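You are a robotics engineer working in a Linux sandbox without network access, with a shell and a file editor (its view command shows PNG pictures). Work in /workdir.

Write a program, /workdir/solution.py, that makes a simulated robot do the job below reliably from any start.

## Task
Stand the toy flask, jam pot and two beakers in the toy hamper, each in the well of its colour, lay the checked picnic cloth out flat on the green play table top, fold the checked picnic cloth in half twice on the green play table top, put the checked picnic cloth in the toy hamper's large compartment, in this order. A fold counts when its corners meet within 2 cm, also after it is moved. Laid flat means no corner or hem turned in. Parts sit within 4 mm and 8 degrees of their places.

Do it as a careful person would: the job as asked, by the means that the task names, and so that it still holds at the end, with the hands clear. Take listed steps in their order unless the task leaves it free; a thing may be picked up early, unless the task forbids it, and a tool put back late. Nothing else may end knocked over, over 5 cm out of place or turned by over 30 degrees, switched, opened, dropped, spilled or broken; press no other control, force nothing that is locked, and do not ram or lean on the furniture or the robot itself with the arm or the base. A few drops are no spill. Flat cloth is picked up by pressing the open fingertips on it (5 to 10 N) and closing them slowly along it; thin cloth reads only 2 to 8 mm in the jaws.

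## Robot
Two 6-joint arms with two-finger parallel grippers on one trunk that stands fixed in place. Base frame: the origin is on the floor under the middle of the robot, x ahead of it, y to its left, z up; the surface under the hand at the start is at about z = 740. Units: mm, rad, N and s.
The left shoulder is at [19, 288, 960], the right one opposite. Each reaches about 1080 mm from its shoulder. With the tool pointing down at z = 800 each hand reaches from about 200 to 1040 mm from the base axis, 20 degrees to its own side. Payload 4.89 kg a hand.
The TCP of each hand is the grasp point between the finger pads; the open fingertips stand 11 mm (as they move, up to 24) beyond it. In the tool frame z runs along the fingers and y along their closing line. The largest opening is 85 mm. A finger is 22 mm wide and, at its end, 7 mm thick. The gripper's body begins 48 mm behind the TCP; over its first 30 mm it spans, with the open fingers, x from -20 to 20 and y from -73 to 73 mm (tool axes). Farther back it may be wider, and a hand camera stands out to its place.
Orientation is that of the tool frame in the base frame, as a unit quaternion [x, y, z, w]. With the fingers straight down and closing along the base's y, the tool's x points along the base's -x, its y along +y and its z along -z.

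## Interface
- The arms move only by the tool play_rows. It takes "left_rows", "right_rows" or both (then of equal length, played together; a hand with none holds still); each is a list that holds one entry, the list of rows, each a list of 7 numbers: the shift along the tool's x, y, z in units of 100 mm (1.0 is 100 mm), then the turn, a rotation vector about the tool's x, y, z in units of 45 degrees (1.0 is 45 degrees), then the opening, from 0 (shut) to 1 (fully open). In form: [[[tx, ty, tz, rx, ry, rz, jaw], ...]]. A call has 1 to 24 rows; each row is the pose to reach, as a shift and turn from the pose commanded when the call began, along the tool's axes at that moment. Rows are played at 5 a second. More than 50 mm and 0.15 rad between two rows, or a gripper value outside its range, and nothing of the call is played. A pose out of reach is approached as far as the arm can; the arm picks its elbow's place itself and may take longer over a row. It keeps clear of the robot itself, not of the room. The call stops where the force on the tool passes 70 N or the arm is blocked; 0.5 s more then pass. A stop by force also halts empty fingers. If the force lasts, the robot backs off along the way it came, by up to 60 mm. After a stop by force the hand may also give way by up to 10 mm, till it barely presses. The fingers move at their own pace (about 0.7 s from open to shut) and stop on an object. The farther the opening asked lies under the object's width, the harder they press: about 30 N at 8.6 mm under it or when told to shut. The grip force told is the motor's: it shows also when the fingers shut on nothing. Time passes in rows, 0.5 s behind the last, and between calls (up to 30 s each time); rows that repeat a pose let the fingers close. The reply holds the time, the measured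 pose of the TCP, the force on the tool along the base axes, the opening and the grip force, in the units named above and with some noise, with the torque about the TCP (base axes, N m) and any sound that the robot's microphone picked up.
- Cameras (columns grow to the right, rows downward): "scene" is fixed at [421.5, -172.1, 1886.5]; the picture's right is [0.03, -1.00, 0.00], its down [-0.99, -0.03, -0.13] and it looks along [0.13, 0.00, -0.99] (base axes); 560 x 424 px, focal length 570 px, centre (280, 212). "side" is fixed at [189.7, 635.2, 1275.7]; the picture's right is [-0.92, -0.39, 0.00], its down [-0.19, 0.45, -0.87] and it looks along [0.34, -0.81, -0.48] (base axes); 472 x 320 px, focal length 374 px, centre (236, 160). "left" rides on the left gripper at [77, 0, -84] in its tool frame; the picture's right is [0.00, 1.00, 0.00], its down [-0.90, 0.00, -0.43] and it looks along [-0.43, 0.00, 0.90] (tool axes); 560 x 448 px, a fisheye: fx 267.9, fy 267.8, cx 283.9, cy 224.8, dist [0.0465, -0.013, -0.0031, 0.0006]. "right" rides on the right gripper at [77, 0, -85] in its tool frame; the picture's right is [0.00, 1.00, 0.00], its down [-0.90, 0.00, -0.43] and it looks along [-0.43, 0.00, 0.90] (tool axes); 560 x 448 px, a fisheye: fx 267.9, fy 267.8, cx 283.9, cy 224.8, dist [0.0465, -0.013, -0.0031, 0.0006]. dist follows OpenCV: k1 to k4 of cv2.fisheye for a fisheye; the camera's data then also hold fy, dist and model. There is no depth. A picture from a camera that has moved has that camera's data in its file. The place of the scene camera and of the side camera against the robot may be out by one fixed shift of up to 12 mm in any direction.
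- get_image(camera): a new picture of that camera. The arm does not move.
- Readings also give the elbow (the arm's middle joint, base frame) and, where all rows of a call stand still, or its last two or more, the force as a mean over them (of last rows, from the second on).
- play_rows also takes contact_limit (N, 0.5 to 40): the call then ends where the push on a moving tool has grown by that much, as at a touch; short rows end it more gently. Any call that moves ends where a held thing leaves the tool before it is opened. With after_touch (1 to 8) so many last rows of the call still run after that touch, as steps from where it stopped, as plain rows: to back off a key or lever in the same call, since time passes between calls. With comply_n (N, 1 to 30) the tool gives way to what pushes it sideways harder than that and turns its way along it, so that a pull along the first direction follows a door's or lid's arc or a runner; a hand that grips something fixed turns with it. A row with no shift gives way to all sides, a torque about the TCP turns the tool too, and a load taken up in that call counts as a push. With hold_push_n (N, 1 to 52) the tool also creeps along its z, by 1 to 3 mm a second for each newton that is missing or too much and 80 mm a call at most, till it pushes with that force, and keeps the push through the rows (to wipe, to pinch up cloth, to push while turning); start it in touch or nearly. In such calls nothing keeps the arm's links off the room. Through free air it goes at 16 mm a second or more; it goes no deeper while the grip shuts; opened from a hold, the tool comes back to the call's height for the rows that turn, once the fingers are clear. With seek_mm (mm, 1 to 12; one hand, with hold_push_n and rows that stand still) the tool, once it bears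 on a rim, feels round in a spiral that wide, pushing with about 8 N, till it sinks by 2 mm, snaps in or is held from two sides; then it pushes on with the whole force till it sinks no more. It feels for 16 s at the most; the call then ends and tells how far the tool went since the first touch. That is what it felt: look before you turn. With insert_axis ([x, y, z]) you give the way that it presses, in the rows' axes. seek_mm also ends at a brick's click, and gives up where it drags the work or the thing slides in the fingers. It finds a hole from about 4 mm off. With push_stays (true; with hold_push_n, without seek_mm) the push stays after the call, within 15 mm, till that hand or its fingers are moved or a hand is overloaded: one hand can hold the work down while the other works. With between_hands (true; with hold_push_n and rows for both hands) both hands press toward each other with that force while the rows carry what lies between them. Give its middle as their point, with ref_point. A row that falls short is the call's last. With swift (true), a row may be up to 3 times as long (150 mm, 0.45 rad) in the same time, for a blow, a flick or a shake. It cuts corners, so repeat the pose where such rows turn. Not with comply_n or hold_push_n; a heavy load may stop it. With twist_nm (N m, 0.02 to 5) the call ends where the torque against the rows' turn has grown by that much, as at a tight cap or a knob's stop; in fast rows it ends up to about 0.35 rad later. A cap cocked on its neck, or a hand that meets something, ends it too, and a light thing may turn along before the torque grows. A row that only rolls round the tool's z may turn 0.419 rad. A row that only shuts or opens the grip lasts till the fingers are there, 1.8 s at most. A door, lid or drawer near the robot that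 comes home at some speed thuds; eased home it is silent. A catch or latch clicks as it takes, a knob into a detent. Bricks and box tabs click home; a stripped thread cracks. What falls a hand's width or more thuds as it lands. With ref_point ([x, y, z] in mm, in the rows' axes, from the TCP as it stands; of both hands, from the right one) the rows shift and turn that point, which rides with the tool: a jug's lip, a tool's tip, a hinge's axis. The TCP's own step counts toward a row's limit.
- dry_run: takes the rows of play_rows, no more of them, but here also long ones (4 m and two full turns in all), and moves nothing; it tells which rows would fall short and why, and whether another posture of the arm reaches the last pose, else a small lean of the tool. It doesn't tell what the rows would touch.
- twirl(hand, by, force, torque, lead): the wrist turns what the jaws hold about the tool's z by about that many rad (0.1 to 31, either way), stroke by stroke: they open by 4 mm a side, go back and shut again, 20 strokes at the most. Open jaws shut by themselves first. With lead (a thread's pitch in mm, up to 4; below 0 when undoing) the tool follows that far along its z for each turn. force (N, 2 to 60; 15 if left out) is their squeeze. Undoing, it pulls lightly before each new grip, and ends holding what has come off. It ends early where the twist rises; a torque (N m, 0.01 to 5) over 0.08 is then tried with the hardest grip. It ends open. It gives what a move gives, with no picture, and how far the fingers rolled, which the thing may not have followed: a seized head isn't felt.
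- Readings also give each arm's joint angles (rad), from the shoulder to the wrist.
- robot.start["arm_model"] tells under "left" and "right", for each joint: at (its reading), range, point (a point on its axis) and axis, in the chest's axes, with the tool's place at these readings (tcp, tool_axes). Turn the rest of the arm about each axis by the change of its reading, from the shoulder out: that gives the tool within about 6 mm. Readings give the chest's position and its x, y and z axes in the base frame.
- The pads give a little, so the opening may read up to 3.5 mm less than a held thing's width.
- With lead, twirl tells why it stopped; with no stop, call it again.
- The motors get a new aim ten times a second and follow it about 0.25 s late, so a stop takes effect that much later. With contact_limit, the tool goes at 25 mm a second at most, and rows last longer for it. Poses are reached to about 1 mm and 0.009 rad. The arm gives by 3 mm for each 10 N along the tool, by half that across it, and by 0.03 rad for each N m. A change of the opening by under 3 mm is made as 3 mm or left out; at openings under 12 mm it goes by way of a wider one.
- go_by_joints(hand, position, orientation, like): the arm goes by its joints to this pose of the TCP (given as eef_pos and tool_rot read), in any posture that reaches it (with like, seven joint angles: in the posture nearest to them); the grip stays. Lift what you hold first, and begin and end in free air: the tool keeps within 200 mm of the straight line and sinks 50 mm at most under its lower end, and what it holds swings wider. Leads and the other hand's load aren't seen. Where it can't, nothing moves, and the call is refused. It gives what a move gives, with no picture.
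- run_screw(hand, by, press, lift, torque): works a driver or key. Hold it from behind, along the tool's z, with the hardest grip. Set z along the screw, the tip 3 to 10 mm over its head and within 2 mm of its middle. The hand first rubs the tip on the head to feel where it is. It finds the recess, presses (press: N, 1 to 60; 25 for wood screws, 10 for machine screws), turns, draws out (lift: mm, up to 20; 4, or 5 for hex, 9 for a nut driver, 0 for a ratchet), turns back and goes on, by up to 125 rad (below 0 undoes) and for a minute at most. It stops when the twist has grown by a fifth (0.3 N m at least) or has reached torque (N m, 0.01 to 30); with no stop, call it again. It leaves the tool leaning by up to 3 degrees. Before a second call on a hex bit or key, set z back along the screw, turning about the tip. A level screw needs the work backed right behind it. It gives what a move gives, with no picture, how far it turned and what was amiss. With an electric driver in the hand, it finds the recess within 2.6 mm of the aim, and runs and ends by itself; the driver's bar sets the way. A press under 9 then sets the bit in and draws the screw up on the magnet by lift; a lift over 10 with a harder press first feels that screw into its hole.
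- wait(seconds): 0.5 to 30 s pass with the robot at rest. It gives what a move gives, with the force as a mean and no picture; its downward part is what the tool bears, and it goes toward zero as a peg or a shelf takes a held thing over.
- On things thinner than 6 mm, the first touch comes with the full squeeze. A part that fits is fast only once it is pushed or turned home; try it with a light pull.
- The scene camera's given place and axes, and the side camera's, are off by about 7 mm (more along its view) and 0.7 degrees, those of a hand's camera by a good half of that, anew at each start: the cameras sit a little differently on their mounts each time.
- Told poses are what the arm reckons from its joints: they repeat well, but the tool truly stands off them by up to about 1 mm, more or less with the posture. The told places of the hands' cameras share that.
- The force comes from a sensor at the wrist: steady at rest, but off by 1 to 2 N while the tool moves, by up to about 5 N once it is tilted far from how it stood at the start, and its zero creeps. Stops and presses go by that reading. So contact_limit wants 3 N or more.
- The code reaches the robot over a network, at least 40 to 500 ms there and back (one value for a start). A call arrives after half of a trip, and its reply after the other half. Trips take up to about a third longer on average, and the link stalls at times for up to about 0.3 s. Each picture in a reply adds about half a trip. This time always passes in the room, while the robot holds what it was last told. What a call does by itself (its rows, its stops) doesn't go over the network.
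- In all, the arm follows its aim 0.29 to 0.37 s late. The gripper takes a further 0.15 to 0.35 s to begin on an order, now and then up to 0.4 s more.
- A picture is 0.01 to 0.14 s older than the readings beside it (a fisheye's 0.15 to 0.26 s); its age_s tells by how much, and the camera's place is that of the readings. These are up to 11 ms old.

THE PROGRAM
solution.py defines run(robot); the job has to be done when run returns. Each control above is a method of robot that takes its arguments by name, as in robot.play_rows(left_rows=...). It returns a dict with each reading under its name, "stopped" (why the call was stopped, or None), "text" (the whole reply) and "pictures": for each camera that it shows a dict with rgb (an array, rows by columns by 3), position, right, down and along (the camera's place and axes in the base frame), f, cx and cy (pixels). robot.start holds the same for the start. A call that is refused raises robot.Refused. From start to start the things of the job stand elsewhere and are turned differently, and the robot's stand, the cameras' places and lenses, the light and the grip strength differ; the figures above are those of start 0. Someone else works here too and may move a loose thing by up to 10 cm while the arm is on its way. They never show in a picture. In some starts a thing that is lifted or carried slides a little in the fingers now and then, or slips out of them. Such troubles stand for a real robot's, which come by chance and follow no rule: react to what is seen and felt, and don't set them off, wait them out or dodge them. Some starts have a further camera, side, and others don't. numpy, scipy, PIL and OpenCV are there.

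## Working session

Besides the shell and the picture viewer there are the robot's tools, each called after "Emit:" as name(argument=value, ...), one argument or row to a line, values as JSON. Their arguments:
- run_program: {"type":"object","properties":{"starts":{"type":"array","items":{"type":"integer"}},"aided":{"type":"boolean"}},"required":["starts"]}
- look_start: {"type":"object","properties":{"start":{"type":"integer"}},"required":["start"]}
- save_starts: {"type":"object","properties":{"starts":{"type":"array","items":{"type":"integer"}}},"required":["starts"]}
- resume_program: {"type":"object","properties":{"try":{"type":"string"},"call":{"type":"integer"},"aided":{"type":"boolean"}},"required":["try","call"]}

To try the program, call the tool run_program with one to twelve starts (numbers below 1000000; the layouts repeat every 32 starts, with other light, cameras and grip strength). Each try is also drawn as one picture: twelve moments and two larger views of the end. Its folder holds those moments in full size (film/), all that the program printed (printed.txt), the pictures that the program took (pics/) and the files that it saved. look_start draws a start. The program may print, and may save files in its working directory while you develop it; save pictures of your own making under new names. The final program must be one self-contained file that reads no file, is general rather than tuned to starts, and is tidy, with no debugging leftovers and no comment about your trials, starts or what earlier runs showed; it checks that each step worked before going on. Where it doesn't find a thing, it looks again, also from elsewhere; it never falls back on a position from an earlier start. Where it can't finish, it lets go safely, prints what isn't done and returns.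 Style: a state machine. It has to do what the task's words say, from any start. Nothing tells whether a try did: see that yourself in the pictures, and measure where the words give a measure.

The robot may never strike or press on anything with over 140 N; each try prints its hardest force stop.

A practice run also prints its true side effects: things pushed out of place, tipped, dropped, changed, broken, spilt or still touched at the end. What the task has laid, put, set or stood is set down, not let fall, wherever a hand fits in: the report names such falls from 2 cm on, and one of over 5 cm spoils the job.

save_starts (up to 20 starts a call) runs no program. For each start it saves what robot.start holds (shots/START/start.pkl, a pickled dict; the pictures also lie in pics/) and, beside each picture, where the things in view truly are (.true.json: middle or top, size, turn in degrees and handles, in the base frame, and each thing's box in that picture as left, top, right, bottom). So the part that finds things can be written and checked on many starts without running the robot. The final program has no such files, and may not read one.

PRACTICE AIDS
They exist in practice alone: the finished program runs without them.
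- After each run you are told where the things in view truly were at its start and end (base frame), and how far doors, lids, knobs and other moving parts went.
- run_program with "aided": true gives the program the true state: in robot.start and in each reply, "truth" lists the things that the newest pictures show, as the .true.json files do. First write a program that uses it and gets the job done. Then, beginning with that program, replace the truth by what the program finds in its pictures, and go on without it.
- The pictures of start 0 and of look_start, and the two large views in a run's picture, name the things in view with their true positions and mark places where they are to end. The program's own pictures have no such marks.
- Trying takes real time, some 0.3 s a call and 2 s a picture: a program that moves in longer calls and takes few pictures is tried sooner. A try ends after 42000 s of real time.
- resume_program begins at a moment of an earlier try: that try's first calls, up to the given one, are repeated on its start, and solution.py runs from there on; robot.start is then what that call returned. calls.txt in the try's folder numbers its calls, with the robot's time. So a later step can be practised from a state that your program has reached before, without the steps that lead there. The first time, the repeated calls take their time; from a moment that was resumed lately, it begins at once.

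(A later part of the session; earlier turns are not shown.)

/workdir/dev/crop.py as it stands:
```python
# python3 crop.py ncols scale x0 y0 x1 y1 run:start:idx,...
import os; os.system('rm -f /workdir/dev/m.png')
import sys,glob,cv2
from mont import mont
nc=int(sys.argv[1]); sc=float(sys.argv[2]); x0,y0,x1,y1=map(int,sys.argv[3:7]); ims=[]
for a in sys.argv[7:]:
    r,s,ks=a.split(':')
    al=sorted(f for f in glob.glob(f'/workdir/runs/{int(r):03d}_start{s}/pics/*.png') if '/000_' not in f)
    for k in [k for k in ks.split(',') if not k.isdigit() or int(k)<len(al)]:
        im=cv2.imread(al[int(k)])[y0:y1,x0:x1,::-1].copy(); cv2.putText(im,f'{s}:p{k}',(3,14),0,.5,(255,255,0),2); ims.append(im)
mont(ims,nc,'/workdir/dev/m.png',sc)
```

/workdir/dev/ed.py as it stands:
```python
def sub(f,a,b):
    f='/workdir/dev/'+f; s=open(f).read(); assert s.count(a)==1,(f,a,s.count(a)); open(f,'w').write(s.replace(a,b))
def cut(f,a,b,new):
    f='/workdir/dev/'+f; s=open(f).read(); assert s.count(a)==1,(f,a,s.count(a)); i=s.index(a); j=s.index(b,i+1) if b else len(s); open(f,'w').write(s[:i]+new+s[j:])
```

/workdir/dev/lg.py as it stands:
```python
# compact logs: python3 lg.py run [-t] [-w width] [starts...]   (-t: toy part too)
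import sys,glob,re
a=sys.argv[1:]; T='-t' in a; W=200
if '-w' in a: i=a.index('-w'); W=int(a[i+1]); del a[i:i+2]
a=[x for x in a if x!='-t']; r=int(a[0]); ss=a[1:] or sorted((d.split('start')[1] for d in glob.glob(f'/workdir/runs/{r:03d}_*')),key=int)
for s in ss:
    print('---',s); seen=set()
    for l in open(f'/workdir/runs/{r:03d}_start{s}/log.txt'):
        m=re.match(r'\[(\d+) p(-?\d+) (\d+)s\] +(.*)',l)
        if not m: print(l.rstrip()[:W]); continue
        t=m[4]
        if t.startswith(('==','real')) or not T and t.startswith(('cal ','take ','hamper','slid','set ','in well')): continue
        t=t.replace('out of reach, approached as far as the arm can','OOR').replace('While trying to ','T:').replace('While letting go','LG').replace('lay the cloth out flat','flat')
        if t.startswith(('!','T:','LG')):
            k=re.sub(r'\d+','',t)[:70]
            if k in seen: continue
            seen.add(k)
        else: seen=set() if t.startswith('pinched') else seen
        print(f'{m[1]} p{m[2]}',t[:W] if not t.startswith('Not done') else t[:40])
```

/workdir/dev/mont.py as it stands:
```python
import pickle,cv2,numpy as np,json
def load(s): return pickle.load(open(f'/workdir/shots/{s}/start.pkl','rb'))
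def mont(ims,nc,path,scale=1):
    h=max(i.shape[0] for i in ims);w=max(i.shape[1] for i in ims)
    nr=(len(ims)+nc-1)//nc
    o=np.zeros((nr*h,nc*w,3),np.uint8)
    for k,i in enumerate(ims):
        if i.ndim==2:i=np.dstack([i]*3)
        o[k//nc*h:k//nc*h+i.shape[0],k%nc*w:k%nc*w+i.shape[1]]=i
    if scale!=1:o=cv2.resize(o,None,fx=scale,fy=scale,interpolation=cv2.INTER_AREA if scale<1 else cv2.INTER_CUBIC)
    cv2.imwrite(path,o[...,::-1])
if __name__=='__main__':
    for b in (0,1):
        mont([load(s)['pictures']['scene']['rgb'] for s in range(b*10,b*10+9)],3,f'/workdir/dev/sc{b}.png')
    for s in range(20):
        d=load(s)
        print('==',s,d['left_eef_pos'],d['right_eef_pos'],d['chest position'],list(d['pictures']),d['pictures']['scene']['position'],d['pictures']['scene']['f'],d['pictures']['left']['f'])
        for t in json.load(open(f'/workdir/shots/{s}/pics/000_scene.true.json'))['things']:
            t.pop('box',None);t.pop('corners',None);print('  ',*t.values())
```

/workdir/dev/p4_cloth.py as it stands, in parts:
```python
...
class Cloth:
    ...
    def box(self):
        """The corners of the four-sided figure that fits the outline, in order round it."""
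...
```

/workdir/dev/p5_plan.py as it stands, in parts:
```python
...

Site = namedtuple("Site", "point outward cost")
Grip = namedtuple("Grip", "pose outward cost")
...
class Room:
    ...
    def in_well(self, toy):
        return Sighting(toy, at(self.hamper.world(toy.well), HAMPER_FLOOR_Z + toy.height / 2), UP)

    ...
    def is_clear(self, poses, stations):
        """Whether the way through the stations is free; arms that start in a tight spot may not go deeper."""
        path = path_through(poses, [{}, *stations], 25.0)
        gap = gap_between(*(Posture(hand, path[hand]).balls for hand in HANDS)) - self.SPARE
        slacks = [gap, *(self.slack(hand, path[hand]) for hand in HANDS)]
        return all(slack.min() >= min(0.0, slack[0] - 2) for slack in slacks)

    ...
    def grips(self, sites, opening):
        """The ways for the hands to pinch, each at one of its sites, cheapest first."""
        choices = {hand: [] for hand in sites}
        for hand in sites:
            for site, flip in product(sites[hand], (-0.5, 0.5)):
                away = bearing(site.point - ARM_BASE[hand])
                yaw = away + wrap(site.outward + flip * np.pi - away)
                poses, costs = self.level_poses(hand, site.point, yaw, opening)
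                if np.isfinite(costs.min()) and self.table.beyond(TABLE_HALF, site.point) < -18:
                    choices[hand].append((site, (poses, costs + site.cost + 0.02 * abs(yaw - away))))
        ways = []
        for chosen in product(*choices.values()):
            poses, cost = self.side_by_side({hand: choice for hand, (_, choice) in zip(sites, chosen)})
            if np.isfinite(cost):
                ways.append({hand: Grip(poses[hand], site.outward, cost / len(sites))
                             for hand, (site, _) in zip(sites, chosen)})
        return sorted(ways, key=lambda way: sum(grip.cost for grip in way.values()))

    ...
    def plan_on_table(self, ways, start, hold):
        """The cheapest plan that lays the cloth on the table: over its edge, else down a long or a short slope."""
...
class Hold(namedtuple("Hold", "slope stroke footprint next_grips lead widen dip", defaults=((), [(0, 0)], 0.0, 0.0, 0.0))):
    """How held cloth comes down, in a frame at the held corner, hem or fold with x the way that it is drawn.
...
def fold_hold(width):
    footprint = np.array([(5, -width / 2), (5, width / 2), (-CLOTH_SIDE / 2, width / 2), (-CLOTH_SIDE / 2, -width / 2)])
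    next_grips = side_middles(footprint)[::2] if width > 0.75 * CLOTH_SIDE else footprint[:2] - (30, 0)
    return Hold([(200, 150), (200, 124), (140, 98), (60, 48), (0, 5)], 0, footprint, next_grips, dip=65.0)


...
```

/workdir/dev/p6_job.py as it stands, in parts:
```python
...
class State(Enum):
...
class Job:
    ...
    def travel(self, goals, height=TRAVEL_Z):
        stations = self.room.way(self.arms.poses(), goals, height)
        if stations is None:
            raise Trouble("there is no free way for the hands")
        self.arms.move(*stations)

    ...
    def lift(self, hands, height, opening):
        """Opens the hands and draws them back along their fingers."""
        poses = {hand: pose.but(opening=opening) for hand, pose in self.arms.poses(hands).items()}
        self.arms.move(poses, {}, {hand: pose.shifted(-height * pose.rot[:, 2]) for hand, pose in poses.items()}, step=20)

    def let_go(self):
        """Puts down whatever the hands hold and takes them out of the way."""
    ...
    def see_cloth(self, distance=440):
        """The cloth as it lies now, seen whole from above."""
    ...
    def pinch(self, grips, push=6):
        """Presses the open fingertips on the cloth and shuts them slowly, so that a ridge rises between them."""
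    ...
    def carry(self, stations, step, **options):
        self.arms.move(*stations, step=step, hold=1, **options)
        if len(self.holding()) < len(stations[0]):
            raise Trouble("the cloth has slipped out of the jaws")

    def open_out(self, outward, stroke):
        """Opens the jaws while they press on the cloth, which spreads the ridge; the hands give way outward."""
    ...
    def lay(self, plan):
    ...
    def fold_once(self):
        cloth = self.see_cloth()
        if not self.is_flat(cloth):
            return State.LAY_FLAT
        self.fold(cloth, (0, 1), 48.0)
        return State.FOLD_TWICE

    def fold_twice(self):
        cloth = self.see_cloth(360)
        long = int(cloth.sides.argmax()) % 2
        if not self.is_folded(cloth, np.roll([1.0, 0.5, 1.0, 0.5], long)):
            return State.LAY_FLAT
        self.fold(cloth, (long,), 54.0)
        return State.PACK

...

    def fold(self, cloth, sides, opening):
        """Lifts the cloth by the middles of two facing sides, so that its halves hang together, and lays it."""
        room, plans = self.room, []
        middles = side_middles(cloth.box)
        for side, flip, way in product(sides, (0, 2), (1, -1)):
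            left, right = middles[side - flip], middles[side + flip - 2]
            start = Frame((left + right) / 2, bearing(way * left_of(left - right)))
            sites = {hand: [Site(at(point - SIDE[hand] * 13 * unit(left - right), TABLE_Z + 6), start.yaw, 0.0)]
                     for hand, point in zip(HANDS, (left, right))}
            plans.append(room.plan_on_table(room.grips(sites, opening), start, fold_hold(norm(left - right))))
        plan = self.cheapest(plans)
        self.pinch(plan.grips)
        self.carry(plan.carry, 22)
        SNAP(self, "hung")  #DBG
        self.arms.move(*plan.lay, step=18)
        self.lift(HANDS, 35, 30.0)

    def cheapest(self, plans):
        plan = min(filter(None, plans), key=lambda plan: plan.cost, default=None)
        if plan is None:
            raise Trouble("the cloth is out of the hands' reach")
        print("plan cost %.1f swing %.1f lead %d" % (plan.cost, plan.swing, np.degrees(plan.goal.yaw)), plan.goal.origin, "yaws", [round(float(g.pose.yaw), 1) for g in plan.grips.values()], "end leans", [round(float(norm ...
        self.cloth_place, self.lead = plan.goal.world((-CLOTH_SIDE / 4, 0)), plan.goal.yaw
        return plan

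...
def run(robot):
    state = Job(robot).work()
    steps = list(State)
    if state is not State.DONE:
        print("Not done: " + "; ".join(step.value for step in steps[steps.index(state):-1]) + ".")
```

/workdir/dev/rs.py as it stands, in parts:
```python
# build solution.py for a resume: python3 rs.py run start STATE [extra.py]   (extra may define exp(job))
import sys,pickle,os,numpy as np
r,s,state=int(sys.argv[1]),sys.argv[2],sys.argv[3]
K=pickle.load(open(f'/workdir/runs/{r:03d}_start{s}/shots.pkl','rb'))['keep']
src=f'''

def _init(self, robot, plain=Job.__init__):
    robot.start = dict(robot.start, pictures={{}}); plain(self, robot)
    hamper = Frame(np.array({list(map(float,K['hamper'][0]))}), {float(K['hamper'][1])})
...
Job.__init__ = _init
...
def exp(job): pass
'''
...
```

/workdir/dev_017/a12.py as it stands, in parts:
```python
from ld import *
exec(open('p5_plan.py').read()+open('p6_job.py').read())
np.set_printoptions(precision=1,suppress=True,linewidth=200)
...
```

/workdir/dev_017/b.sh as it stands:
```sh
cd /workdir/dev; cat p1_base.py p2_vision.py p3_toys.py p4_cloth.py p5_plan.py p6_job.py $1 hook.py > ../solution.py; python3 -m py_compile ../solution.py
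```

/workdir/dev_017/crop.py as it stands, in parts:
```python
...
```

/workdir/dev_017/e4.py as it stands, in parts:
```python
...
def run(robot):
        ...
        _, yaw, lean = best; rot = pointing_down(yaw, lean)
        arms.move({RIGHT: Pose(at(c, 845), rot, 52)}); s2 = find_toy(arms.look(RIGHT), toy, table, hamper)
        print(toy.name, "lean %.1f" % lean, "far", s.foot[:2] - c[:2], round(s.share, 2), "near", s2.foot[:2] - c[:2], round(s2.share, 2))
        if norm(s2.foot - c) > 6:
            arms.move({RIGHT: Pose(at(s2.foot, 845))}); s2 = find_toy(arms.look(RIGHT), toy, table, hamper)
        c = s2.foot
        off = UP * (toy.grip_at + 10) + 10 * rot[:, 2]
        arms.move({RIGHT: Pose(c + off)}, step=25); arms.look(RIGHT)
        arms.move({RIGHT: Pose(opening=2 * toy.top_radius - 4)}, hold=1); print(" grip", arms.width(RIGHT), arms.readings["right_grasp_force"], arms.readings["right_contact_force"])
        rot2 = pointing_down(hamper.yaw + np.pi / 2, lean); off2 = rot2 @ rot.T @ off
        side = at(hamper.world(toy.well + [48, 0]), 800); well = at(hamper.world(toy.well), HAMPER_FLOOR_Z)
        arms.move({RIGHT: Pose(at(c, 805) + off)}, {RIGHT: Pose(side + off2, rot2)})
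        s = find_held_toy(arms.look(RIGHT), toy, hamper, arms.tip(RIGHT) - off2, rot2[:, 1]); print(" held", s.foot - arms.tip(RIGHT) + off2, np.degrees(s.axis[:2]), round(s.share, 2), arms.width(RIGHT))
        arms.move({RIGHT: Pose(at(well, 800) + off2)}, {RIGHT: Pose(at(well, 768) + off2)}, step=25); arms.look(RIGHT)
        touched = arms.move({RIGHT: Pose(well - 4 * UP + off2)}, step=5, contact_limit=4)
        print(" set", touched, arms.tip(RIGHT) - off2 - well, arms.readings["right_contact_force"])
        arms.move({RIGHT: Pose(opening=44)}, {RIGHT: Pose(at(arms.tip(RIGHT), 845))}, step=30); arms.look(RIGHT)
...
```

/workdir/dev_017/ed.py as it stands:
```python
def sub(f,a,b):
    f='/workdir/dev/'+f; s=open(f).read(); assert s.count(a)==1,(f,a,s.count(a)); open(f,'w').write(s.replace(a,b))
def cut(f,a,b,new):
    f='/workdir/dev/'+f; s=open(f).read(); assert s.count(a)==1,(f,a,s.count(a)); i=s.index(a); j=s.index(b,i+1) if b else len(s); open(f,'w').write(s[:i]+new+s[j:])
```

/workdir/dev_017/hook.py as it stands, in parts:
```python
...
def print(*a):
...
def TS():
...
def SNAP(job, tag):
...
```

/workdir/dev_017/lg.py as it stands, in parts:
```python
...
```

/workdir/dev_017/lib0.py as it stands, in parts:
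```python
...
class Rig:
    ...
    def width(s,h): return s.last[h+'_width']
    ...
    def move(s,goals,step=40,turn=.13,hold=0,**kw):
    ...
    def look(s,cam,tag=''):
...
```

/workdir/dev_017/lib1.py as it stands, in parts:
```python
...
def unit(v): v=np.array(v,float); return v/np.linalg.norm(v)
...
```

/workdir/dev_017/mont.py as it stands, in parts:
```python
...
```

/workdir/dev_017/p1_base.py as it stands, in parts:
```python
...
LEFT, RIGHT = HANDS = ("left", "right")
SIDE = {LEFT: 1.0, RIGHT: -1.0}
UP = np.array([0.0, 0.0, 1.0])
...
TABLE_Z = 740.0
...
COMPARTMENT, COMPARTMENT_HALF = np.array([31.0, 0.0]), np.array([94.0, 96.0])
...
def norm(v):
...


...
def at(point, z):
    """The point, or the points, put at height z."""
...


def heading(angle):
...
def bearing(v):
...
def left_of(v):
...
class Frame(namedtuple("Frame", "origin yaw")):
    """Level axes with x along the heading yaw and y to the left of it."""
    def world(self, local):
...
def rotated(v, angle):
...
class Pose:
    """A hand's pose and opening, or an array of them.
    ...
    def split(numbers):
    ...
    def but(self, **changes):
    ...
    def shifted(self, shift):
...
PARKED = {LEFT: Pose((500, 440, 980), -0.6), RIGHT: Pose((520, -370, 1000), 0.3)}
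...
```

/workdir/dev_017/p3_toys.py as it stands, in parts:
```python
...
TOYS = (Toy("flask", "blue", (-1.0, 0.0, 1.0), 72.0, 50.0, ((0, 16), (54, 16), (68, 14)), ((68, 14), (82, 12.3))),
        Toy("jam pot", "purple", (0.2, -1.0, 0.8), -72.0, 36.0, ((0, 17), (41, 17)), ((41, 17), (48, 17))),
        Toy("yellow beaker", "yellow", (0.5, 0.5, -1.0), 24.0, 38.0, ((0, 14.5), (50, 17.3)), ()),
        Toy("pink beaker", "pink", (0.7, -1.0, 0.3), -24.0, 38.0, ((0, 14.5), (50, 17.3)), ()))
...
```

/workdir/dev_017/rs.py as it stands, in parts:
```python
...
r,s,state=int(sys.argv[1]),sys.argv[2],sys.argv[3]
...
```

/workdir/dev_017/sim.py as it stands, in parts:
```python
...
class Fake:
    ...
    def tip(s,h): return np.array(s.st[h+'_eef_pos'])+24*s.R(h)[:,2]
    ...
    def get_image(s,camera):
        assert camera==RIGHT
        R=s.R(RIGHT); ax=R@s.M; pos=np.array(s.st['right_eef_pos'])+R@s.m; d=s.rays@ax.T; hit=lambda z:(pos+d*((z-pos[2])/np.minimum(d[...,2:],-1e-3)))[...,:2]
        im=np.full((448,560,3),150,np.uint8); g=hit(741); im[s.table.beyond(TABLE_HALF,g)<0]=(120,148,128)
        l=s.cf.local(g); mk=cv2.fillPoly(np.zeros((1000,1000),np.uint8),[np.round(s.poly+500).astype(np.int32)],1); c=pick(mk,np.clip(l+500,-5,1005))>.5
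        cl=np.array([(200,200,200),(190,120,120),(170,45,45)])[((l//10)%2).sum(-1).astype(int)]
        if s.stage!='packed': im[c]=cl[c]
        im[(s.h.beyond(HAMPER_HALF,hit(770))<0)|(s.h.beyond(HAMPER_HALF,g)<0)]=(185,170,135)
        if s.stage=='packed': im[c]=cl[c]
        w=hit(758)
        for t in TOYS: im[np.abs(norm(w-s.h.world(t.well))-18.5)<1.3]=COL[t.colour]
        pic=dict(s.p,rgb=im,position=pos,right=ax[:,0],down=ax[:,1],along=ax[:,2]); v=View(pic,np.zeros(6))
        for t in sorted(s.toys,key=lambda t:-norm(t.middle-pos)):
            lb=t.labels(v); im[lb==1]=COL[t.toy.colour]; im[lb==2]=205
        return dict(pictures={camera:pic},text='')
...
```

```bash
cd /workdir/dev; ls ../runs/017_start30/pics | sed -n '1,8p'; grep -h -A1 -e 'FOLD_TWICE' -e '== PACK' ../runs/01[5-7]*/log.txt | grep -o 'open.*' | head -30; grep -h 'SEE.*open 0.2[3-7].*share 0.2[5-9].*\[1[45]' ../runs/01*/log.txt | grep -o 'open.*' | head; python3 crop.py 3 1 0 0 560 448 17:30:42,43,44,46,47,50
```

```text
000_left.json
000_left.png
000_right.json
000_right.png
000_scene.json
000_scene.png
000_side.json
000_side.png
open 0.49 top 15 share 0.52 True [148. 294. 147. 298.] unev 11.3
open 0.5 top 15 share 0.53 True [151. 297. 145. 298.] unev 4.7
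open 0.48 top 28 share 0.50 True [138. 294. 148. 299.] unev 10.7
open 0.5 top 16 share 0.53 True [302. 148. 293. 147.] unev 9.0
open 0.49 top 14 share 0.53 True [294. 150. 303. 147.] unev 4.5
open 0.49 top 13 share 0.54 True [151. 305. 147. 294.] unev 4.7
open 0.25 top 58 share 0.27 True [143. 192. 107. 215.] unev 24.9
open 0.27 top 33 share 0.27 True [143. 150. 158. 155.] unev 10.6
open 0.27 top 22 share 0.29 True [145. 155. 169. 155.] unev 19.6
open 0.25 top 21 share 0.27 True [153. 151. 150. 150.] unev 9.4
open 0.26 top 31 share 0.28 True [149. 156. 164. 152.] unev 13.4
```

View /workdir/dev/m.png

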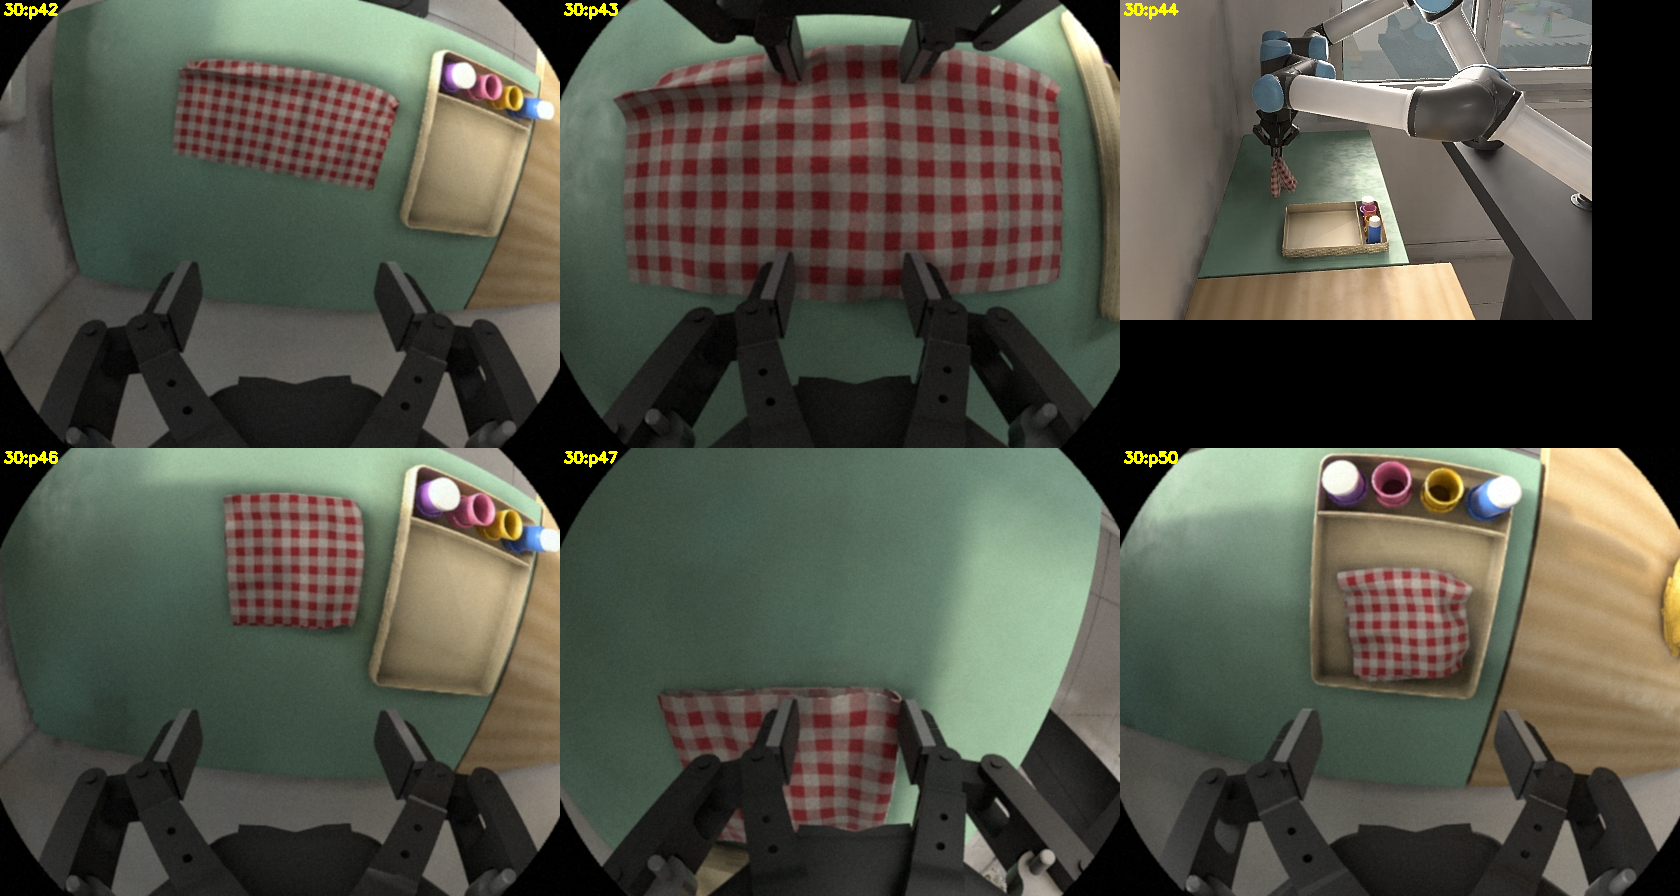

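```bash
cd /workdir/dev; cat > e.py <<'EOF'
from ed import *
f='p5_plan.py'
sub(f,'''namedtuple("Site", "point outward cost")''','''namedtuple("Site", "point outward cost lean_cost", defaults=(0.0, 1.0))''')
sub(f,'''(poses, costs + site.cost + 0.02''','''(poses, costs * site.lean_cost + site.cost + 0.02''')
f='p6_job.py'
sub(f,'''self.fold(cloth, (0, 1), 48.0)''','''self.fold(cloth, (0, 1), 1)''')
sub(f,'''self.fold(cloth, (long,), 54.0)''','''self.fold(cloth, (long,), 2)''')
sub(f,'''def fold(self, cloth, sides, opening):''','''def fold(self, cloth, sides, layers):''')
cut(f,'''            sites = {hand: [Site(at(point - SIDE[hand] * 13''','''    def cheapest''','''            sites = {}
            for hand, point in zip(HANDS, (left, right)):
                loose = layers > 1 and (point - start.origin) @ heading(self.lead) < 0
                spot = point + (20 if loose else 13) * unit(start.origin - point)
                sites[hand] = [Site(at(spot, TABLE_Z + 6), start.yaw, 0.0, 3.0 if loose else 0.7)]
            plans.append(room.plan_on_table(room.grips(sites, 44.0 + 4 * layers), start, fold_hold(norm(left - right))))
        plan = self.cheapest(plans)
        self.pinch(plan.grips, 2 + 4 * layers)
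        self.carry(plan.carry, 22)
        SNAP(self, "hung")  #DBG
        self.arms.move(*plan.lay[:3], step=18)
        SNAP(self, "dipped")  #DBG
        self.arms.move(*plan.lay[3:], step=18)
        SNAP(self, "laid")  #DBG
        self.lift(HANDS, 35, 30.0)

''')
EOF
python3 e.py; cat > x2.py <<'EOF'

def LR(job, tag, cams=("right", "side")):
    for c in cams: job.arms.look(c)
    print(" ", tag, TS(), (job.arms.pose(RIGHT).tip - (0, 0, 740)).round(1), job.arms.width(RIGHT), job.arms.readings["right_contact_force"])
def spine(job):
    job.cloth = None; cloth = job.see_cloth(300); lead = job.lead
    ends = cloth.box[np.argsort(cloth.box @ heading(lead))[2:]]; across = left_of(ends[0] - ends[1])
    return Frame(ends.mean(axis=0), bearing(across * np.sign(across @ heading(lead))))
def relay(job, start, press=False):
    arms = job.arms; pose = arms.pose(RIGHT)
    plan = job.cheapest([job.room.plan_on_table([{RIGHT: Grip(pose, start.yaw, 0.0)}], start, fold_hold(148))])
    job.carry(plan.carry, 22); LR(job, "hung")
    arms.move(*plan.lay, step=18)
    if press: job.open_out({RIGHT: 0.0}, 0)
    else: job.lift([RIGHT], 35, 30.0)
def scoop(job, pin, lean=0.75, w=34.0):
    arms = job.arms; s = spine(job); back = -heading(s.yaw)
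    def pose(x, z): return Pose(at(s.world((x - w / 2 * np.cos(lean), 0)), TABLE_Z + z + (w / 2 + 7) * np.sin(lean) - 1.5), s.yaw + np.pi / 2, lean * back, w)
    goals = {RIGHT: pose(12, 5)}
    if pin: goals[LEFT] = Pose(at(s.world((-95, 0)), TABLE_Z + 12), s.yaw - np.pi / 2, (0, 0), 0.0)
    job.travel(goals)
    if pin: arms.move({LEFT: goals[LEFT].shifted(-12 * UP)}, step=3, contact_limit=3)
    arms.move({RIGHT: pose(12, -5)}, step=2, contact_limit=3); z = arms.pose(RIGHT).tip[2] - pose(0, 0).tip[2] + 1.0
    LR(job, "touch %.1f" % z)
    arms.move({RIGHT: pose(12, z)}, {RIGHT: pose(-22, z)}, step=8, hold=1); LR(job, "under")
    if pin: arms.move({LEFT: goals[LEFT].shifted(60 * UP)})
    arms.move({RIGHT: pose(-22, z).but(opening=0.0)}, hold=2); LR(job, "shut")
    if pin: job.travel({LEFT: PARKED[LEFT]})
    if 2.5 < arms.width(RIGHT) < 9: relay(job, s)
    else: job.lift([RIGHT], 35, 40.0)
def edge(job, lean=0.1, w=36.0):
    arms = job.arms; s = spine(job)
    p = Pose(at(s.world((-9, 0)), TABLE_Z + 9), s.yaw + np.pi / 2, -lean * heading(s.yaw), w)
    job.travel({RIGHT: p}); arms.move({RIGHT: p.shifted(-9 * UP)}, step=2, contact_limit=3); LR(job, "edge touch")
    arms.move({RIGHT: arms.pose(RIGHT).shifted(1 * UP).but(opening=0.0)}, hold=2); LR(job, "shut")
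    if 2.5 < arms.width(RIGHT) < 9: relay(job, s)
    else: job.lift([RIGHT], 35, 40.0)
def cross(job):
    arms = job.arms; s = spine(job)
    p = Pose(at(s.world((-14, 0)), TABLE_Z + 10), s.yaw, (0, 0), 54.0)
    job.pinch({RIGHT: Grip(p, 0, 0)}, 10); LR(job, "cross")
    relay(job, s, True)
def exp(job):
    job.fold_once(); job.fold_twice()
    print("--- quarter")
    for f in (lambda: scoop(job, False), lambda: scoop(job, True), lambda: edge(job), lambda: cross(job)):
        try: f()
        except Trouble as t: print("TROUBLE", t); job.let_go()
    spine(job)
    return State.DONE
EOF
python3 rs.py 17 30 DONE x2.py; cat > simx.py <<'EOF'
# offline smoke test of a resume build: python3 simx.py start stage x y
import sys; A=sys.argv[1:]; sys.argv=sys.argv[:1]
exec(open('/workdir/dev/sim.py').read())
f=Fake(int(A[0])); f.toys=[f.room.in_well(t) for t in TOYS]; f.stage=A[1]; f.cf=Frame(np.array([float(A[2]),float(A[3])]),0.02); a,b=dict(flat=(145,145),half=(73,145),quarter=(73,73))[A[1]]; f.poly=np.array([(a,b),(-a,b),(-a,-b),(a,-b)],float)
open('log.txt','w'); run(f); builtins.print('\n'.join(l[:170] for l in open('log.txt').read().split('\n')))
EOF
time python3 simx.py 30 flat 613 -312
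```

```text
CRASH
[0 p-1 0s] == SURVEY
[2 p0 4s] SEE  share 1.05 True [297. 296. 297. 296.] unev 2.4
[2 p0 4s] plan cost 0.5 swing -0.0 lead 0 [ 693.6 -306.1] yaws [-1.5, -1.5] end leans [0.0, 0.0]
[4 p1 9s] moved? 0 0
[6 p1 18s] pinched [2.0, 2.0] [('l', 2.0, 10.0, 0.0, 0.0), ('r', 2.0, 10.0, 0.0, 0.0)]
[12 p2 36s] SEE  share 0.53 True [297. 149. 296. 150.] unev 1.8
[12 p2 36s] plan cost 1.0 swing -1.6 lead 0 [ 693.6 -234.1] yaws [0.0, 0.0] end leans [0.0, 0.4]
[14 p3 42s] moved? 0 0
[16 p3 51s] pinched [2.0, 2.0] [('l', 2.0, 10.0, 0.0, 0.2), ('r', 2.0, 14.3, 0.4, 0.2)]
[21 p3 67s] --- quarter
[23 p4 72s] SEE  share 0.27 True [148. 148. 150. 148.] unev 2.0
[23 p4 72s] TROUBLE there is no free way for the hands
[26 p5 77s] SEE  share 0.27 True [150. 148. 149. 148.] unev 1.6
[26 p5 77s] TROUBLE there is no free way for the hands
[29 p6 82s] SEE  share 0.27 True [149. 148. 149. 148.] unev 1.7
[32 p7 88s] CRASH Traceback (most recent call last):
  File "<string>", line 1756, in run
  File "<string>", line 1652, in run
  File "<string>", line 1057, in work
  File "<string>", line 1665, in <lambda>
  File "<string>", line 1713, in exp
  File "<string>", line 1712, in <lambda>
  File "<string>", line 1700, in edge
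  File "<string>", line 1669, in LR
  File "<string>", line 258, in look
  File "<string>", line 1732, in call
  File "<string>", line 69, in get_image
AssertionError

[32 p7 88s] real 9

real	0m9.997s
user	0m9.899s
sys	0m0.256s
```

```bash
cd /workdir/dev; sed -i 's/goals = {RIGHT: pose(12, 5)}/goals = {RIGHT: pose(12, 30)}/; s/    job.travel(goals)$/    job.travel(goals); arms.move({RIGHT: pose(12, 6)})/' x2.py; sed -i 's/        assert camera==RIGHT/        pass/' sim.py; python3 rs.py 17 30 DONE x2.py; python3 simx.py 30 flat 613 -312 | tail -n +10
```

```text
[21 p3 67s] --- quarter
[23 p4 72s] SEE  share 0.27 True [148. 148. 150. 148.] unev 2.0
[23 p4 72s] TROUBLE there is no free way for the hands
[26 p5 77s] SEE  share 0.27 True [150. 148. 149. 148.] unev 1.6
[26 p5 77s] TROUBLE there is no free way for the hands
[29 p6 82s] SEE  share 0.27 True [149. 148. 149. 148.] unev 1.7
[33 p8 88s]   edge touch  [ 699.3 -234.1    0. ] 36.00005 [0.0, 0.0, 0.0]
[36 p10 89s]   shut  [ 699.3 -234.1    1. ] 0.0 [0.0, 0.0, 0.0]
[39 p11 95s] SEE  share 0.27 True [149. 148. 149. 148.] unev 1.8
[41 p12 97s] moved? 0 0
[43 p12 107s] pinched [2.0] [('r', 2.0, 14.0, 0.0, 0)]
[45 p14 107s]   cross  [ 694.4 -234.2   14. ] 2.0 [0.0, 0.0, 0.0]
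[45 p14 107s] plan cost 0.3 swing 0.0 lead 0 [ 693.6 -234.1] yaws [-0.0] end leans [0.0]
[48 p16 113s]   hung  [ 379.6 -234.1  150. ] 2.0 [0.0, 0.0, 0.0]
[52 p16 128s] opened [(5.0, 0.0)]
[55 p17 131s] SEE  share 0.30 False [172. 288. 172. 288.] unev 139.2
[57 p18 133s] SEE  share 0.43 False [179. 347. 179. 347.] unev 144.0
[59 p19 135s] SEE  share 0.45 True [373. 176. 373. 176.] unev 139.6
[60 p19 137s] real 11
```

```bash
cd /workdir/dev; python3 - <<'EOF'
from ed import *
f='x2.py'
sub(f,'''    job.fold_once(); job.fold_twice()
''','''    job.fold_once()
    lift = job.lift; job.lift = lambda *a: None; job.fold_twice(); job.lift = lift
    poses = job.arms.poses(); c = job.cloth_place; st = []
    for a in np.linspace(0, -np.pi / 2, 9)[1:]:
        st.append({h: Pose(at(c + rotated(p.tip[:2] - c, a) + (0, 25 * a), p.tip[2] + 2), p.yaw + a, rotated(p.lean, a), 0.0) for h, p in poses.items()})
    st.append({h: p.shifted((0, -30, 0)) for h, p in st[-1].items()})
    print("turn clear", job.room.is_clear(poses, st))
    job.arms.move(*st, step=18); SNAP(job, "turned"); job.lift(HANDS, 35, 30.0); job.lead -= np.pi / 2; job.cloth_place = c + (0, -70)
''')
sub(f,'''start, fold_hold(148))])''','''start, fold_hold(148)._replace(dip=0.0, lead=-np.pi / 2))])''')
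sub(f,'''s.yaw - np.pi / 2, (0, 0), 0.0)''','''s.yaw, (0, 0), 0.0)''')
EOF
python3 rs.py 17 30 DONE x2.py; python3 simx.py 30 flat 613 -312 | tail -n +10 | head -24
```

```text
[20 p3 65s] turn clear False
[20 p3 65s] TIGHT [-6. 17.] [ 710.9 -236.2  747.    -2.1    0.     0.     2. ] [ 657.  -329.6  751.3   -2.1    0.2    0.3    2. ]
[20 p3 65s] TIGHT [-18.  17.] [ 711.5 -251.3  747.    -2.2    0.     0.     2. ] [ 645.9 -336.8  751.3   -2.2    0.2    0.3    2. ]
[20 p3 65s] TIGHT [-28.  18.] [ 711.1 -266.4  747.    -2.4    0.     0.     2. ] [ 634.5 -343.   751.3   -2.4    0.3    0.3    2. ]
[20 p3 65s] TIGHT [-37.  17.] [ 708.3 -281.2  747.    -2.5    0.     0.     2. ] [ 622.7 -346.8  751.3   -2.5    0.3    0.2    2. ]
[20 p3 65s] TIGHT [-45.  17.] [ 704.4 -295.6  747.    -2.6    0.     0.     2. ] [ 611.  -349.5  751.3   -2.6    0.3    0.2    2. ]
[20 p3 65s] TIGHT [-52.  18.] [ 699.4 -309.6  747.    -2.7    0.     0.     2. ] [ 599.3 -351.1  751.3   -2.7    0.4    0.2    2. ]
[20 p3 65s] TIGHT [-58.  17.] [ 692.4 -322.5  747.    -2.9    0.     0.     2. ] [ 588.2 -350.4  751.3   -2.9    0.4    0.1    2. ]
[20 p3 65s] TIGHT [-62.  17.] [ 684.5 -334.6  747.    -3.     0.     0.     2. ] [ 577.6 -348.7  751.3   -3.     0.4    0.1    2. ]
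[20 p3 65s] TIGHT [-65.  18.] [ 675.8 -345.9  747.    -3.1    0.     0.     2. ] [ 567.5 -345.9  751.3   -3.1    0.4   -0.     2. ]
[21 p3 71s] TIGHT [-89.  18.] [ 675.8 -375.9  747.    -3.1    0.     0.     2. ] [ 567.5 -375.9  751.3   -3.1    0.4   -0.     2. ]
[22 p3 72s] TIGHT [-92.  31.] [ 675.8 -375.9  782.    -3.1    0.     0.    30. ] [ 553.9 -375.9  783.5   -3.1    0.4   -0.    30. ]
[23 p3 74s] --- quarter
[23 p3 74s] TROUBLE there is no free way for the hands
[23 p3 74s] TIGHT [-94.  38.] [ 675.8 -375.9  802.    -3.1    0.     0.    44. ] [ 546.1 -375.9  801.9   -3.1    0.4   -0.    44. ]
[24 p3 76s] While letting go: there is no free way for the hands
[24 p3 76s] TROUBLE there is no free way for the hands
[24 p3 76s] While letting go: there is no free way for the hands
[24 p3 76s] TROUBLE there is no free way for the hands
[24 p3 76s] While letting go: there is no free way for the hands
[24 p3 76s] TROUBLE there is no free way for the hands
[24 p3 76s] While letting go: there is no free way for the hands
[24 p3 76s] While trying to find the table and the hamper: there is no free way for the hands
[24 p3 76s] While letting go: there is no free way for the hands
```

```bash
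cd /workdir/dev; python3 - <<'EOF'
from ed import *
f='x2.py'
cut(f,'def relay(',None,'''def hamper_lay(job, start, press=False):
    arms, room = job.arms, job.room; pose = arms.pose(RIGHT)
    hold = Hold([(235, 168), (235, 116), (160, 116), (122, 110), (89, 92), (68, 64), (36, 30), (0, 7)], 0)
    places = [(0.0, Frame(room.hamper.world(COMPARTMENT + (0, 58)), room.hamper.yaw + np.pi / 2))]
    plan = job.cheapest([room.plan([{RIGHT: Grip(pose, start.yaw, 0.0)}], start, places, hold)])
    job.carry(plan.carry[:1], 22); LR(job, "hung")
    arms.move(*plan.carry[1:], *plan.lay[:2], step=22); LR(job, "dipped", ("side",))
    arms.move(*plan.lay[2:], step=18); LR(job, "laid")
    if press: job.open_out({RIGHT: 0.0}, 0)
    else: job.lift([RIGHT], 35, 30.0)
def regrasp(job):
    arms = job.arms; s = spine(job); print("spine", s, MID)
    p = Pose(at(MID, TABLE_Z + 7), s.yaw + np.pi / 2, (0, 0), 46.0)
    job.travel({RIGHT: p}); LR(job, "astride")
    arms.move({RIGHT: p.but(opening=0.0)}, hold=2); LR(job, "shut")
    hamper_lay(job, Frame(p.tip[:2], s.yaw + np.pi))
def cross(job):
    arms = job.arms; s = spine(job)
    p = Pose(at(job.room.hamper.world(COMPARTMENT + (0, 62)), TABLE_Z + 20), np.pi / 2, (0, 0), 54.0)
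    job.reach_cloth = job.travel
    job.pinch({RIGHT: Grip(p, 0, 0)}, 10); LR(job, "cross")
    hamper_lay(job, Frame(p.tip[:2], np.pi / 2), True)
def exp(job):
    global MID
    arms = job.arms
    job.fold_once()
    lift = job.lift; job.lift = lambda *a: None; job.fold_twice(); job.lift = lift
    poses = arms.poses(); MID = (poses[LEFT].tip + poses[RIGHT].tip) / 2; ahead = heading(job.lead)
    def st(jaw, rise, a=0.0): return {h: p.but(opening=jaw, lean=p.lean + a * ahead).shifted(at(-rise * np.sin(a) * ahead, rise * np.cos(a) + 3 * a)) for h, p in poses.items()}
    LR(job, "before")
    arms.move(st(13, 0), {}, st(13, 8), {}, st(0, 8), {}, {}); LR(job, "regripped")
    print("clear", job.room.is_clear(poses, [st(0, 8, 0.65)]))
    arms.move(st(0, 8, 0.65), hold=1); LR(job, "bent")
    arms.move(st(0, 8)); job.lift(HANDS, 35, 30.0); LR(job, "released")
    for f in (regrasp, cross):
        try: f(job)
        except Trouble as t: print("TROUBLE", t); job.let_go()
    spine(job)
    return State.DONE
''')
EOF
python3 rs.py 17 30 DONE x2.py; python3 simx.py 30 flat 613 -312 | tail -n +10 | head -40
```

```text
[22 p5 65s]   before  [ 693.6 -287.8    9.3] 2.0 [0.0, 0.0, 0.0]
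[25 p7 68s]   regripped  [ 693.6 -287.8   17.3] 0.0 [0.0, 0.0, 0.0]
[25 p7 68s] clear True
[28 p9 70s]   bent  [ 688.8 -287.8   17.6] 0.0 [0.0, 0.0, 0.0]
[32 p11 73s]   released  [ 693.6 -301.4   49.5] 29.999899999999997 [0.0, 0.0, 0.0]
[34 p12 78s] SEE  share 0.27 True [148. 148. 150. 148.] unev 2.0
[34 p12 78s] spine Frame(origin=array([ 708.7, -234.2]), yaw=-0.01506669898535876) [ 693.6 -233.6  747.1]
[37 p14 82s]   astride  [ 693.6 -233.6    7. ] 46.0003 [0.0, 0.0, 0.0]
[40 p16 84s]   shut  [ 693.6 -233.6    7. ] 0.0 [0.0, 0.0, 0.0]
[40 p16 84s] TROUBLE the cloth is out of the hands' reach
[44 p17 91s] SEE  share 0.27 True [150. 148. 149. 148.] unev 1.6
[47 p17 105s] pinched [2.0] [('r', 2.0, 24.0, 0.0, 0)]
[49 p19 105s]   cross  [630.8  44.8  24. ] 2.0 [0.0, 0.0, 0.0]
[49 p19 105s] plan cost 0.0 swing -0.0 lead 89 [630.8  40.8] yaws [1.6] end leans [0.0]
[52 p21 107s]   hung  [630.8  44.8 172. ] 2.0 [0.0, 0.0, 0.0]
[54 p22 112s]   dipped  [ 630.2 -194.2  120. ] 2.0 [0.0, 0.0, 0.0]
[57 p24 116s]   laid  [630.8  40.8  11. ] 2.0 [0.0, 0.0, 0.0]
[59 p24 124s] opened [(11.0, 0.0)]
[62 p25 130s] SEE  share 0.24 True [160. 175. 160. 175.] unev 71.4
[63 p25 133s] real 18
```

```bash
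cd /workdir/dev; sed -i 's/COMPARTMENT + (0, 58)/COMPARTMENT + (0, 52)/' x2.py; python3 rs.py 17 30 DONE x2.py; python3 simx.py 30 flat 613 -312 | tail -n +19 | head -4
```

```text
[40 p16 84s] plan cost 0.2 swing -1.6 lead 89 [630.8  34.8] yaws [1.6] end leans [0.0]
[41 p16 87s] TROUBLE the cloth has slipped out of the jaws
[45 p17 95s] SEE  share 0.26 True [148. 148. 150. 146.] unev 2.3
[48 p17 108s] pinched [2.0] [('r', 2.0, 24.0, 0.0, 0)]
```

Emit:
resume_program(
  try="017_start30",
  call=118,
  aided=true,
)

```text
start 30: the program ran to its end; ended at 376 s after 62 calls; force stops 0; side effects: none; picture: runs/018_start30/film.png
truly, at the start (base frame, mm): toy flask middle [469.0, -226.0, 781.0], turned -65.0 degrees; toy beaker middle [624.0, -231.0, 765.0], turned 148.0 degrees; toy beaker middle [553.0, -190.0, 765.0], turned 81.0 degrees; toy jam pot middle [724.0, -240.0, 764.0], turned -108.0 degrees; checked picnic cloth middle [539.0, -430.0, 761.0], its own corners [[464.0, -455.0, 741.0], [431.0, -377.0, 741.0], [480.0, -404.0, 782.0], [643.0, -490.0, 742.0]], 22% lying open; green play table top top [675.0, -285.0, 740.0], turned 90.0 degrees; toy hamper's large compartment top [632.0, -17.0, 744.0], turned 90.0 degrees; toy hamper middle [600.0, -17.0, 755.0], turned -90.0 degrees
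truly, at the end (base frame, mm): toy flask middle [503.0, 55.0, 785.0], turned -70.0 degrees; toy beaker middle [503.0, 7.0, 769.0], turned 150.0 degrees; toy beaker middle [503.0, -41.0, 769.0], turned 70.0 degrees; toy jam pot middle [502.0, -89.0, 768.0], turned -115.0 degrees; checked picnic cloth middle [710.0, -237.0, 752.0], its own corners [[587.0, -226.0, 741.0], [593.0, -233.0, 741.0], [740.0, -188.0, 741.0], [717.0, -174.0, 741.0]], 26% lying open; green play table top top [675.0, -285.0, 740.0], turned 90.0 degrees; toy hamper's large compartment top [632.0, -17.0, 744.0], turned 90.0 degrees; small yellow t-shirt middle [527.0, 470.0, 762.0], its own corners (two of the hem, then the upper outer ends) [[476.0, 447.0, 743.0], [531.0, 476.0, 742.0], [559.0, 408.0, 741.0], [483.0, 585.0, 741.0]], the middle of its top edge [572.0, 505.0, 742.0], 22% lying open
```

```bash
cd /workdir/dev; ls ../runs | tail -2; python3 lg.py 18 -w 230
```

```text
017_start9
018_start30
--- 30
2 p0 SEE 752,-465,1 764,-172,1 470,-158,1 466,-452,1 open 0.98 top 8 share 1.03 True [287. 294. 297. 297.] unev 3.8
2 p0 plan cost 0.5 swing 0.0 lead 0 [ 693.6 -306.1] yaws [-1.6, -1.6] end leans [0.0, 0.0]
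4 p1 moved? 0 0
6 p1 pinched [2.4, 2.0] [('l', 2.4, 2.2, 0.0, 0.0), ('r', 2.0, 3.6, 0.0, 0.0)]
8 p2 hung 386,-457,25 389,-163,16 384,-154,16 378,-446,23 open 0.08 top 164
10 p3 dipped 426,-459,-48 423,-164,-60 418,-156,-59 421,-450,-52 open 0.2 top 79
12 p4 laid 575,-462,1 561,-165,1 560,-158,2 567,-452,1 open 0.48 top 20
15 p5 SEE 575,-462,1 561,-166,1 561,-159,2 567,-452,1 open 0.51 top 20 share 0.54 True [302. 151. 299. 149.] unev 8.4
15 p5 plan cost 1.0 swing -1.6 lead 0 [ 693.6 -234.1] yaws [0.0, 0.0] end leans [0.0, 0.4]
17 p6 moved? 0 4
19 p6 pinched [10.0, 4.0] [('l', 10.0, 1.9, 0.0, 0.2), ('r', 3.6, 6.3, 0.4, 0.2)]
22 p7 hung 374,-252,-32 381,-253,-26 385,-161,19 385,-154,34 open 0.09 top 167
24 p8 dipped 413,-259,-106 421,-259,-101 419,-160,-56 419,-156,-43 open 0.14 top 82
26 p9 laid 517,-255,1 521,-259,1 568,-159,1 581,-153,1 open 0.29 top 26
28 p11 before 517,-255,1 521,-259,1 568,-159,1 581,-153,1 open 0.29 top 26 [ 694.2 -289.6    9.5] 4.0 [-1.0, 0.1, 3.1]
31 p13 regripped 518,-246,1 521,-250,1 576,-152,1 587,-147,1 open 0.28 top 28 [ 693.8 -289.3   17.3] 2.0 [0.0, -0.4, 2.1]
31 p13 clear True
34 p15 bent 524,-249,1 528,-253,1 580,-153,1 590,-149,1 open 0.27 top 27 [ 689.7 -289.    17.4] 2.0 [-1.2, -1.4, 0.4]
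38 p17 released 524,-249,1 527,-253,1 579,-153,1 590,-149,1 open 0.31 top 28 [ 694.  -303.8   49.7] 29.6 [0.2, 0.4, 0.8]
40 p18 SEE 524,-249,1 527,-253,1 579,-153,1 590,-149,1 open 0.31 top 28 share 0.33 True [199. 192. 199. 192.] unev 52.8
40 p18 spine Frame(origin=array([ 723.7, -246.3]), yaw=-0.025775851201342955) [ 693.7 -234.3  747.5]
43 p20 astride 524,-249,1 527,-253,1 579,-153,1 590,-149,1 open 0.31 top 28 [ 693.8 -234.4    7.4] 46.4 [0.4, 0.1, 0.4]
46 p22 shut 519,-250,1 523,-254,1 574,-154,1 586,-154,2 open 0.3 top 32 [ 693.4 -233.9    7.1] 0.4 [1.3, -0.5, 0.7]
46 p22 plan cost 0.2 swing -1.5 lead 89 [630.8  34.8] yaws [1.5] end leans [0.0]
47 p22 TROUBLE the cloth has slipped out of the jaws
51 p23 SEE 587,-226,1 593,-233,1 740,-188,1 717,-174,1 open 0.26 top 48 share 0.30 True [171. 210. 171. 210.] unev 63.6
54 p23 ! 84.8 0.0 ['stopped in row 4 (right hand): the held thing left the tool; the commanded pose is now the measured one']
54 p23 pinched [0.0] [('r', 0.0, 5.3, 0.0, 0)]
56 p23 ! 84.8 30.4 ['stopped in row 9 (right hand): the held thing left the tool; the commanded pose is now the measured one']
56 p23 TROUBLE stopped in row 9 (right hand): the held thing left the tool; the commanded pose is now the measured one
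61 p24 SEE 587,-226,1 593,-233,1 740,-188,1 717,-174,1 open 0.26 top 48 share 0.29 True [164. 207. 164. 207.] unev 62.9
```

```bash
cd /workdir/dev; ls ../runs/018_start30/pics | head -70 | tr '\n' ' '; python3 crop.py 3 1 0 0 560 448 18:30:3,6,7,10,14,20
```

```text
147_right.json 147_right.png 150_right.json 150_right.png 152_right.json 152_right.png 157_scene.json 157_scene.png 159_scene.json 159_scene.png 161_scene.json 161_scene.png 164_right.json 164_right.png 167_right.json 167_right.png 173_scene.json 173_scene.png 175_scene.json 175_scene.png 177_scene.json 177_scene.png 178_right.json 178_right.png 179_side.json 179_side.png 181_right.json 181_right.png 182_side.json 182_side.png 184_right.json 184_right.png 185_side.json 185_side.png 188_right.json 188_right.png 189_side.json 189_side.png 192_right.json 192_right.png 194_right.json 194_right.png 195_side.json 195_side.png 197_right.json 197_right.png 198_side.json 198_side.png 204_right.json 204_right.png 215_right.json 215_right.png 
```

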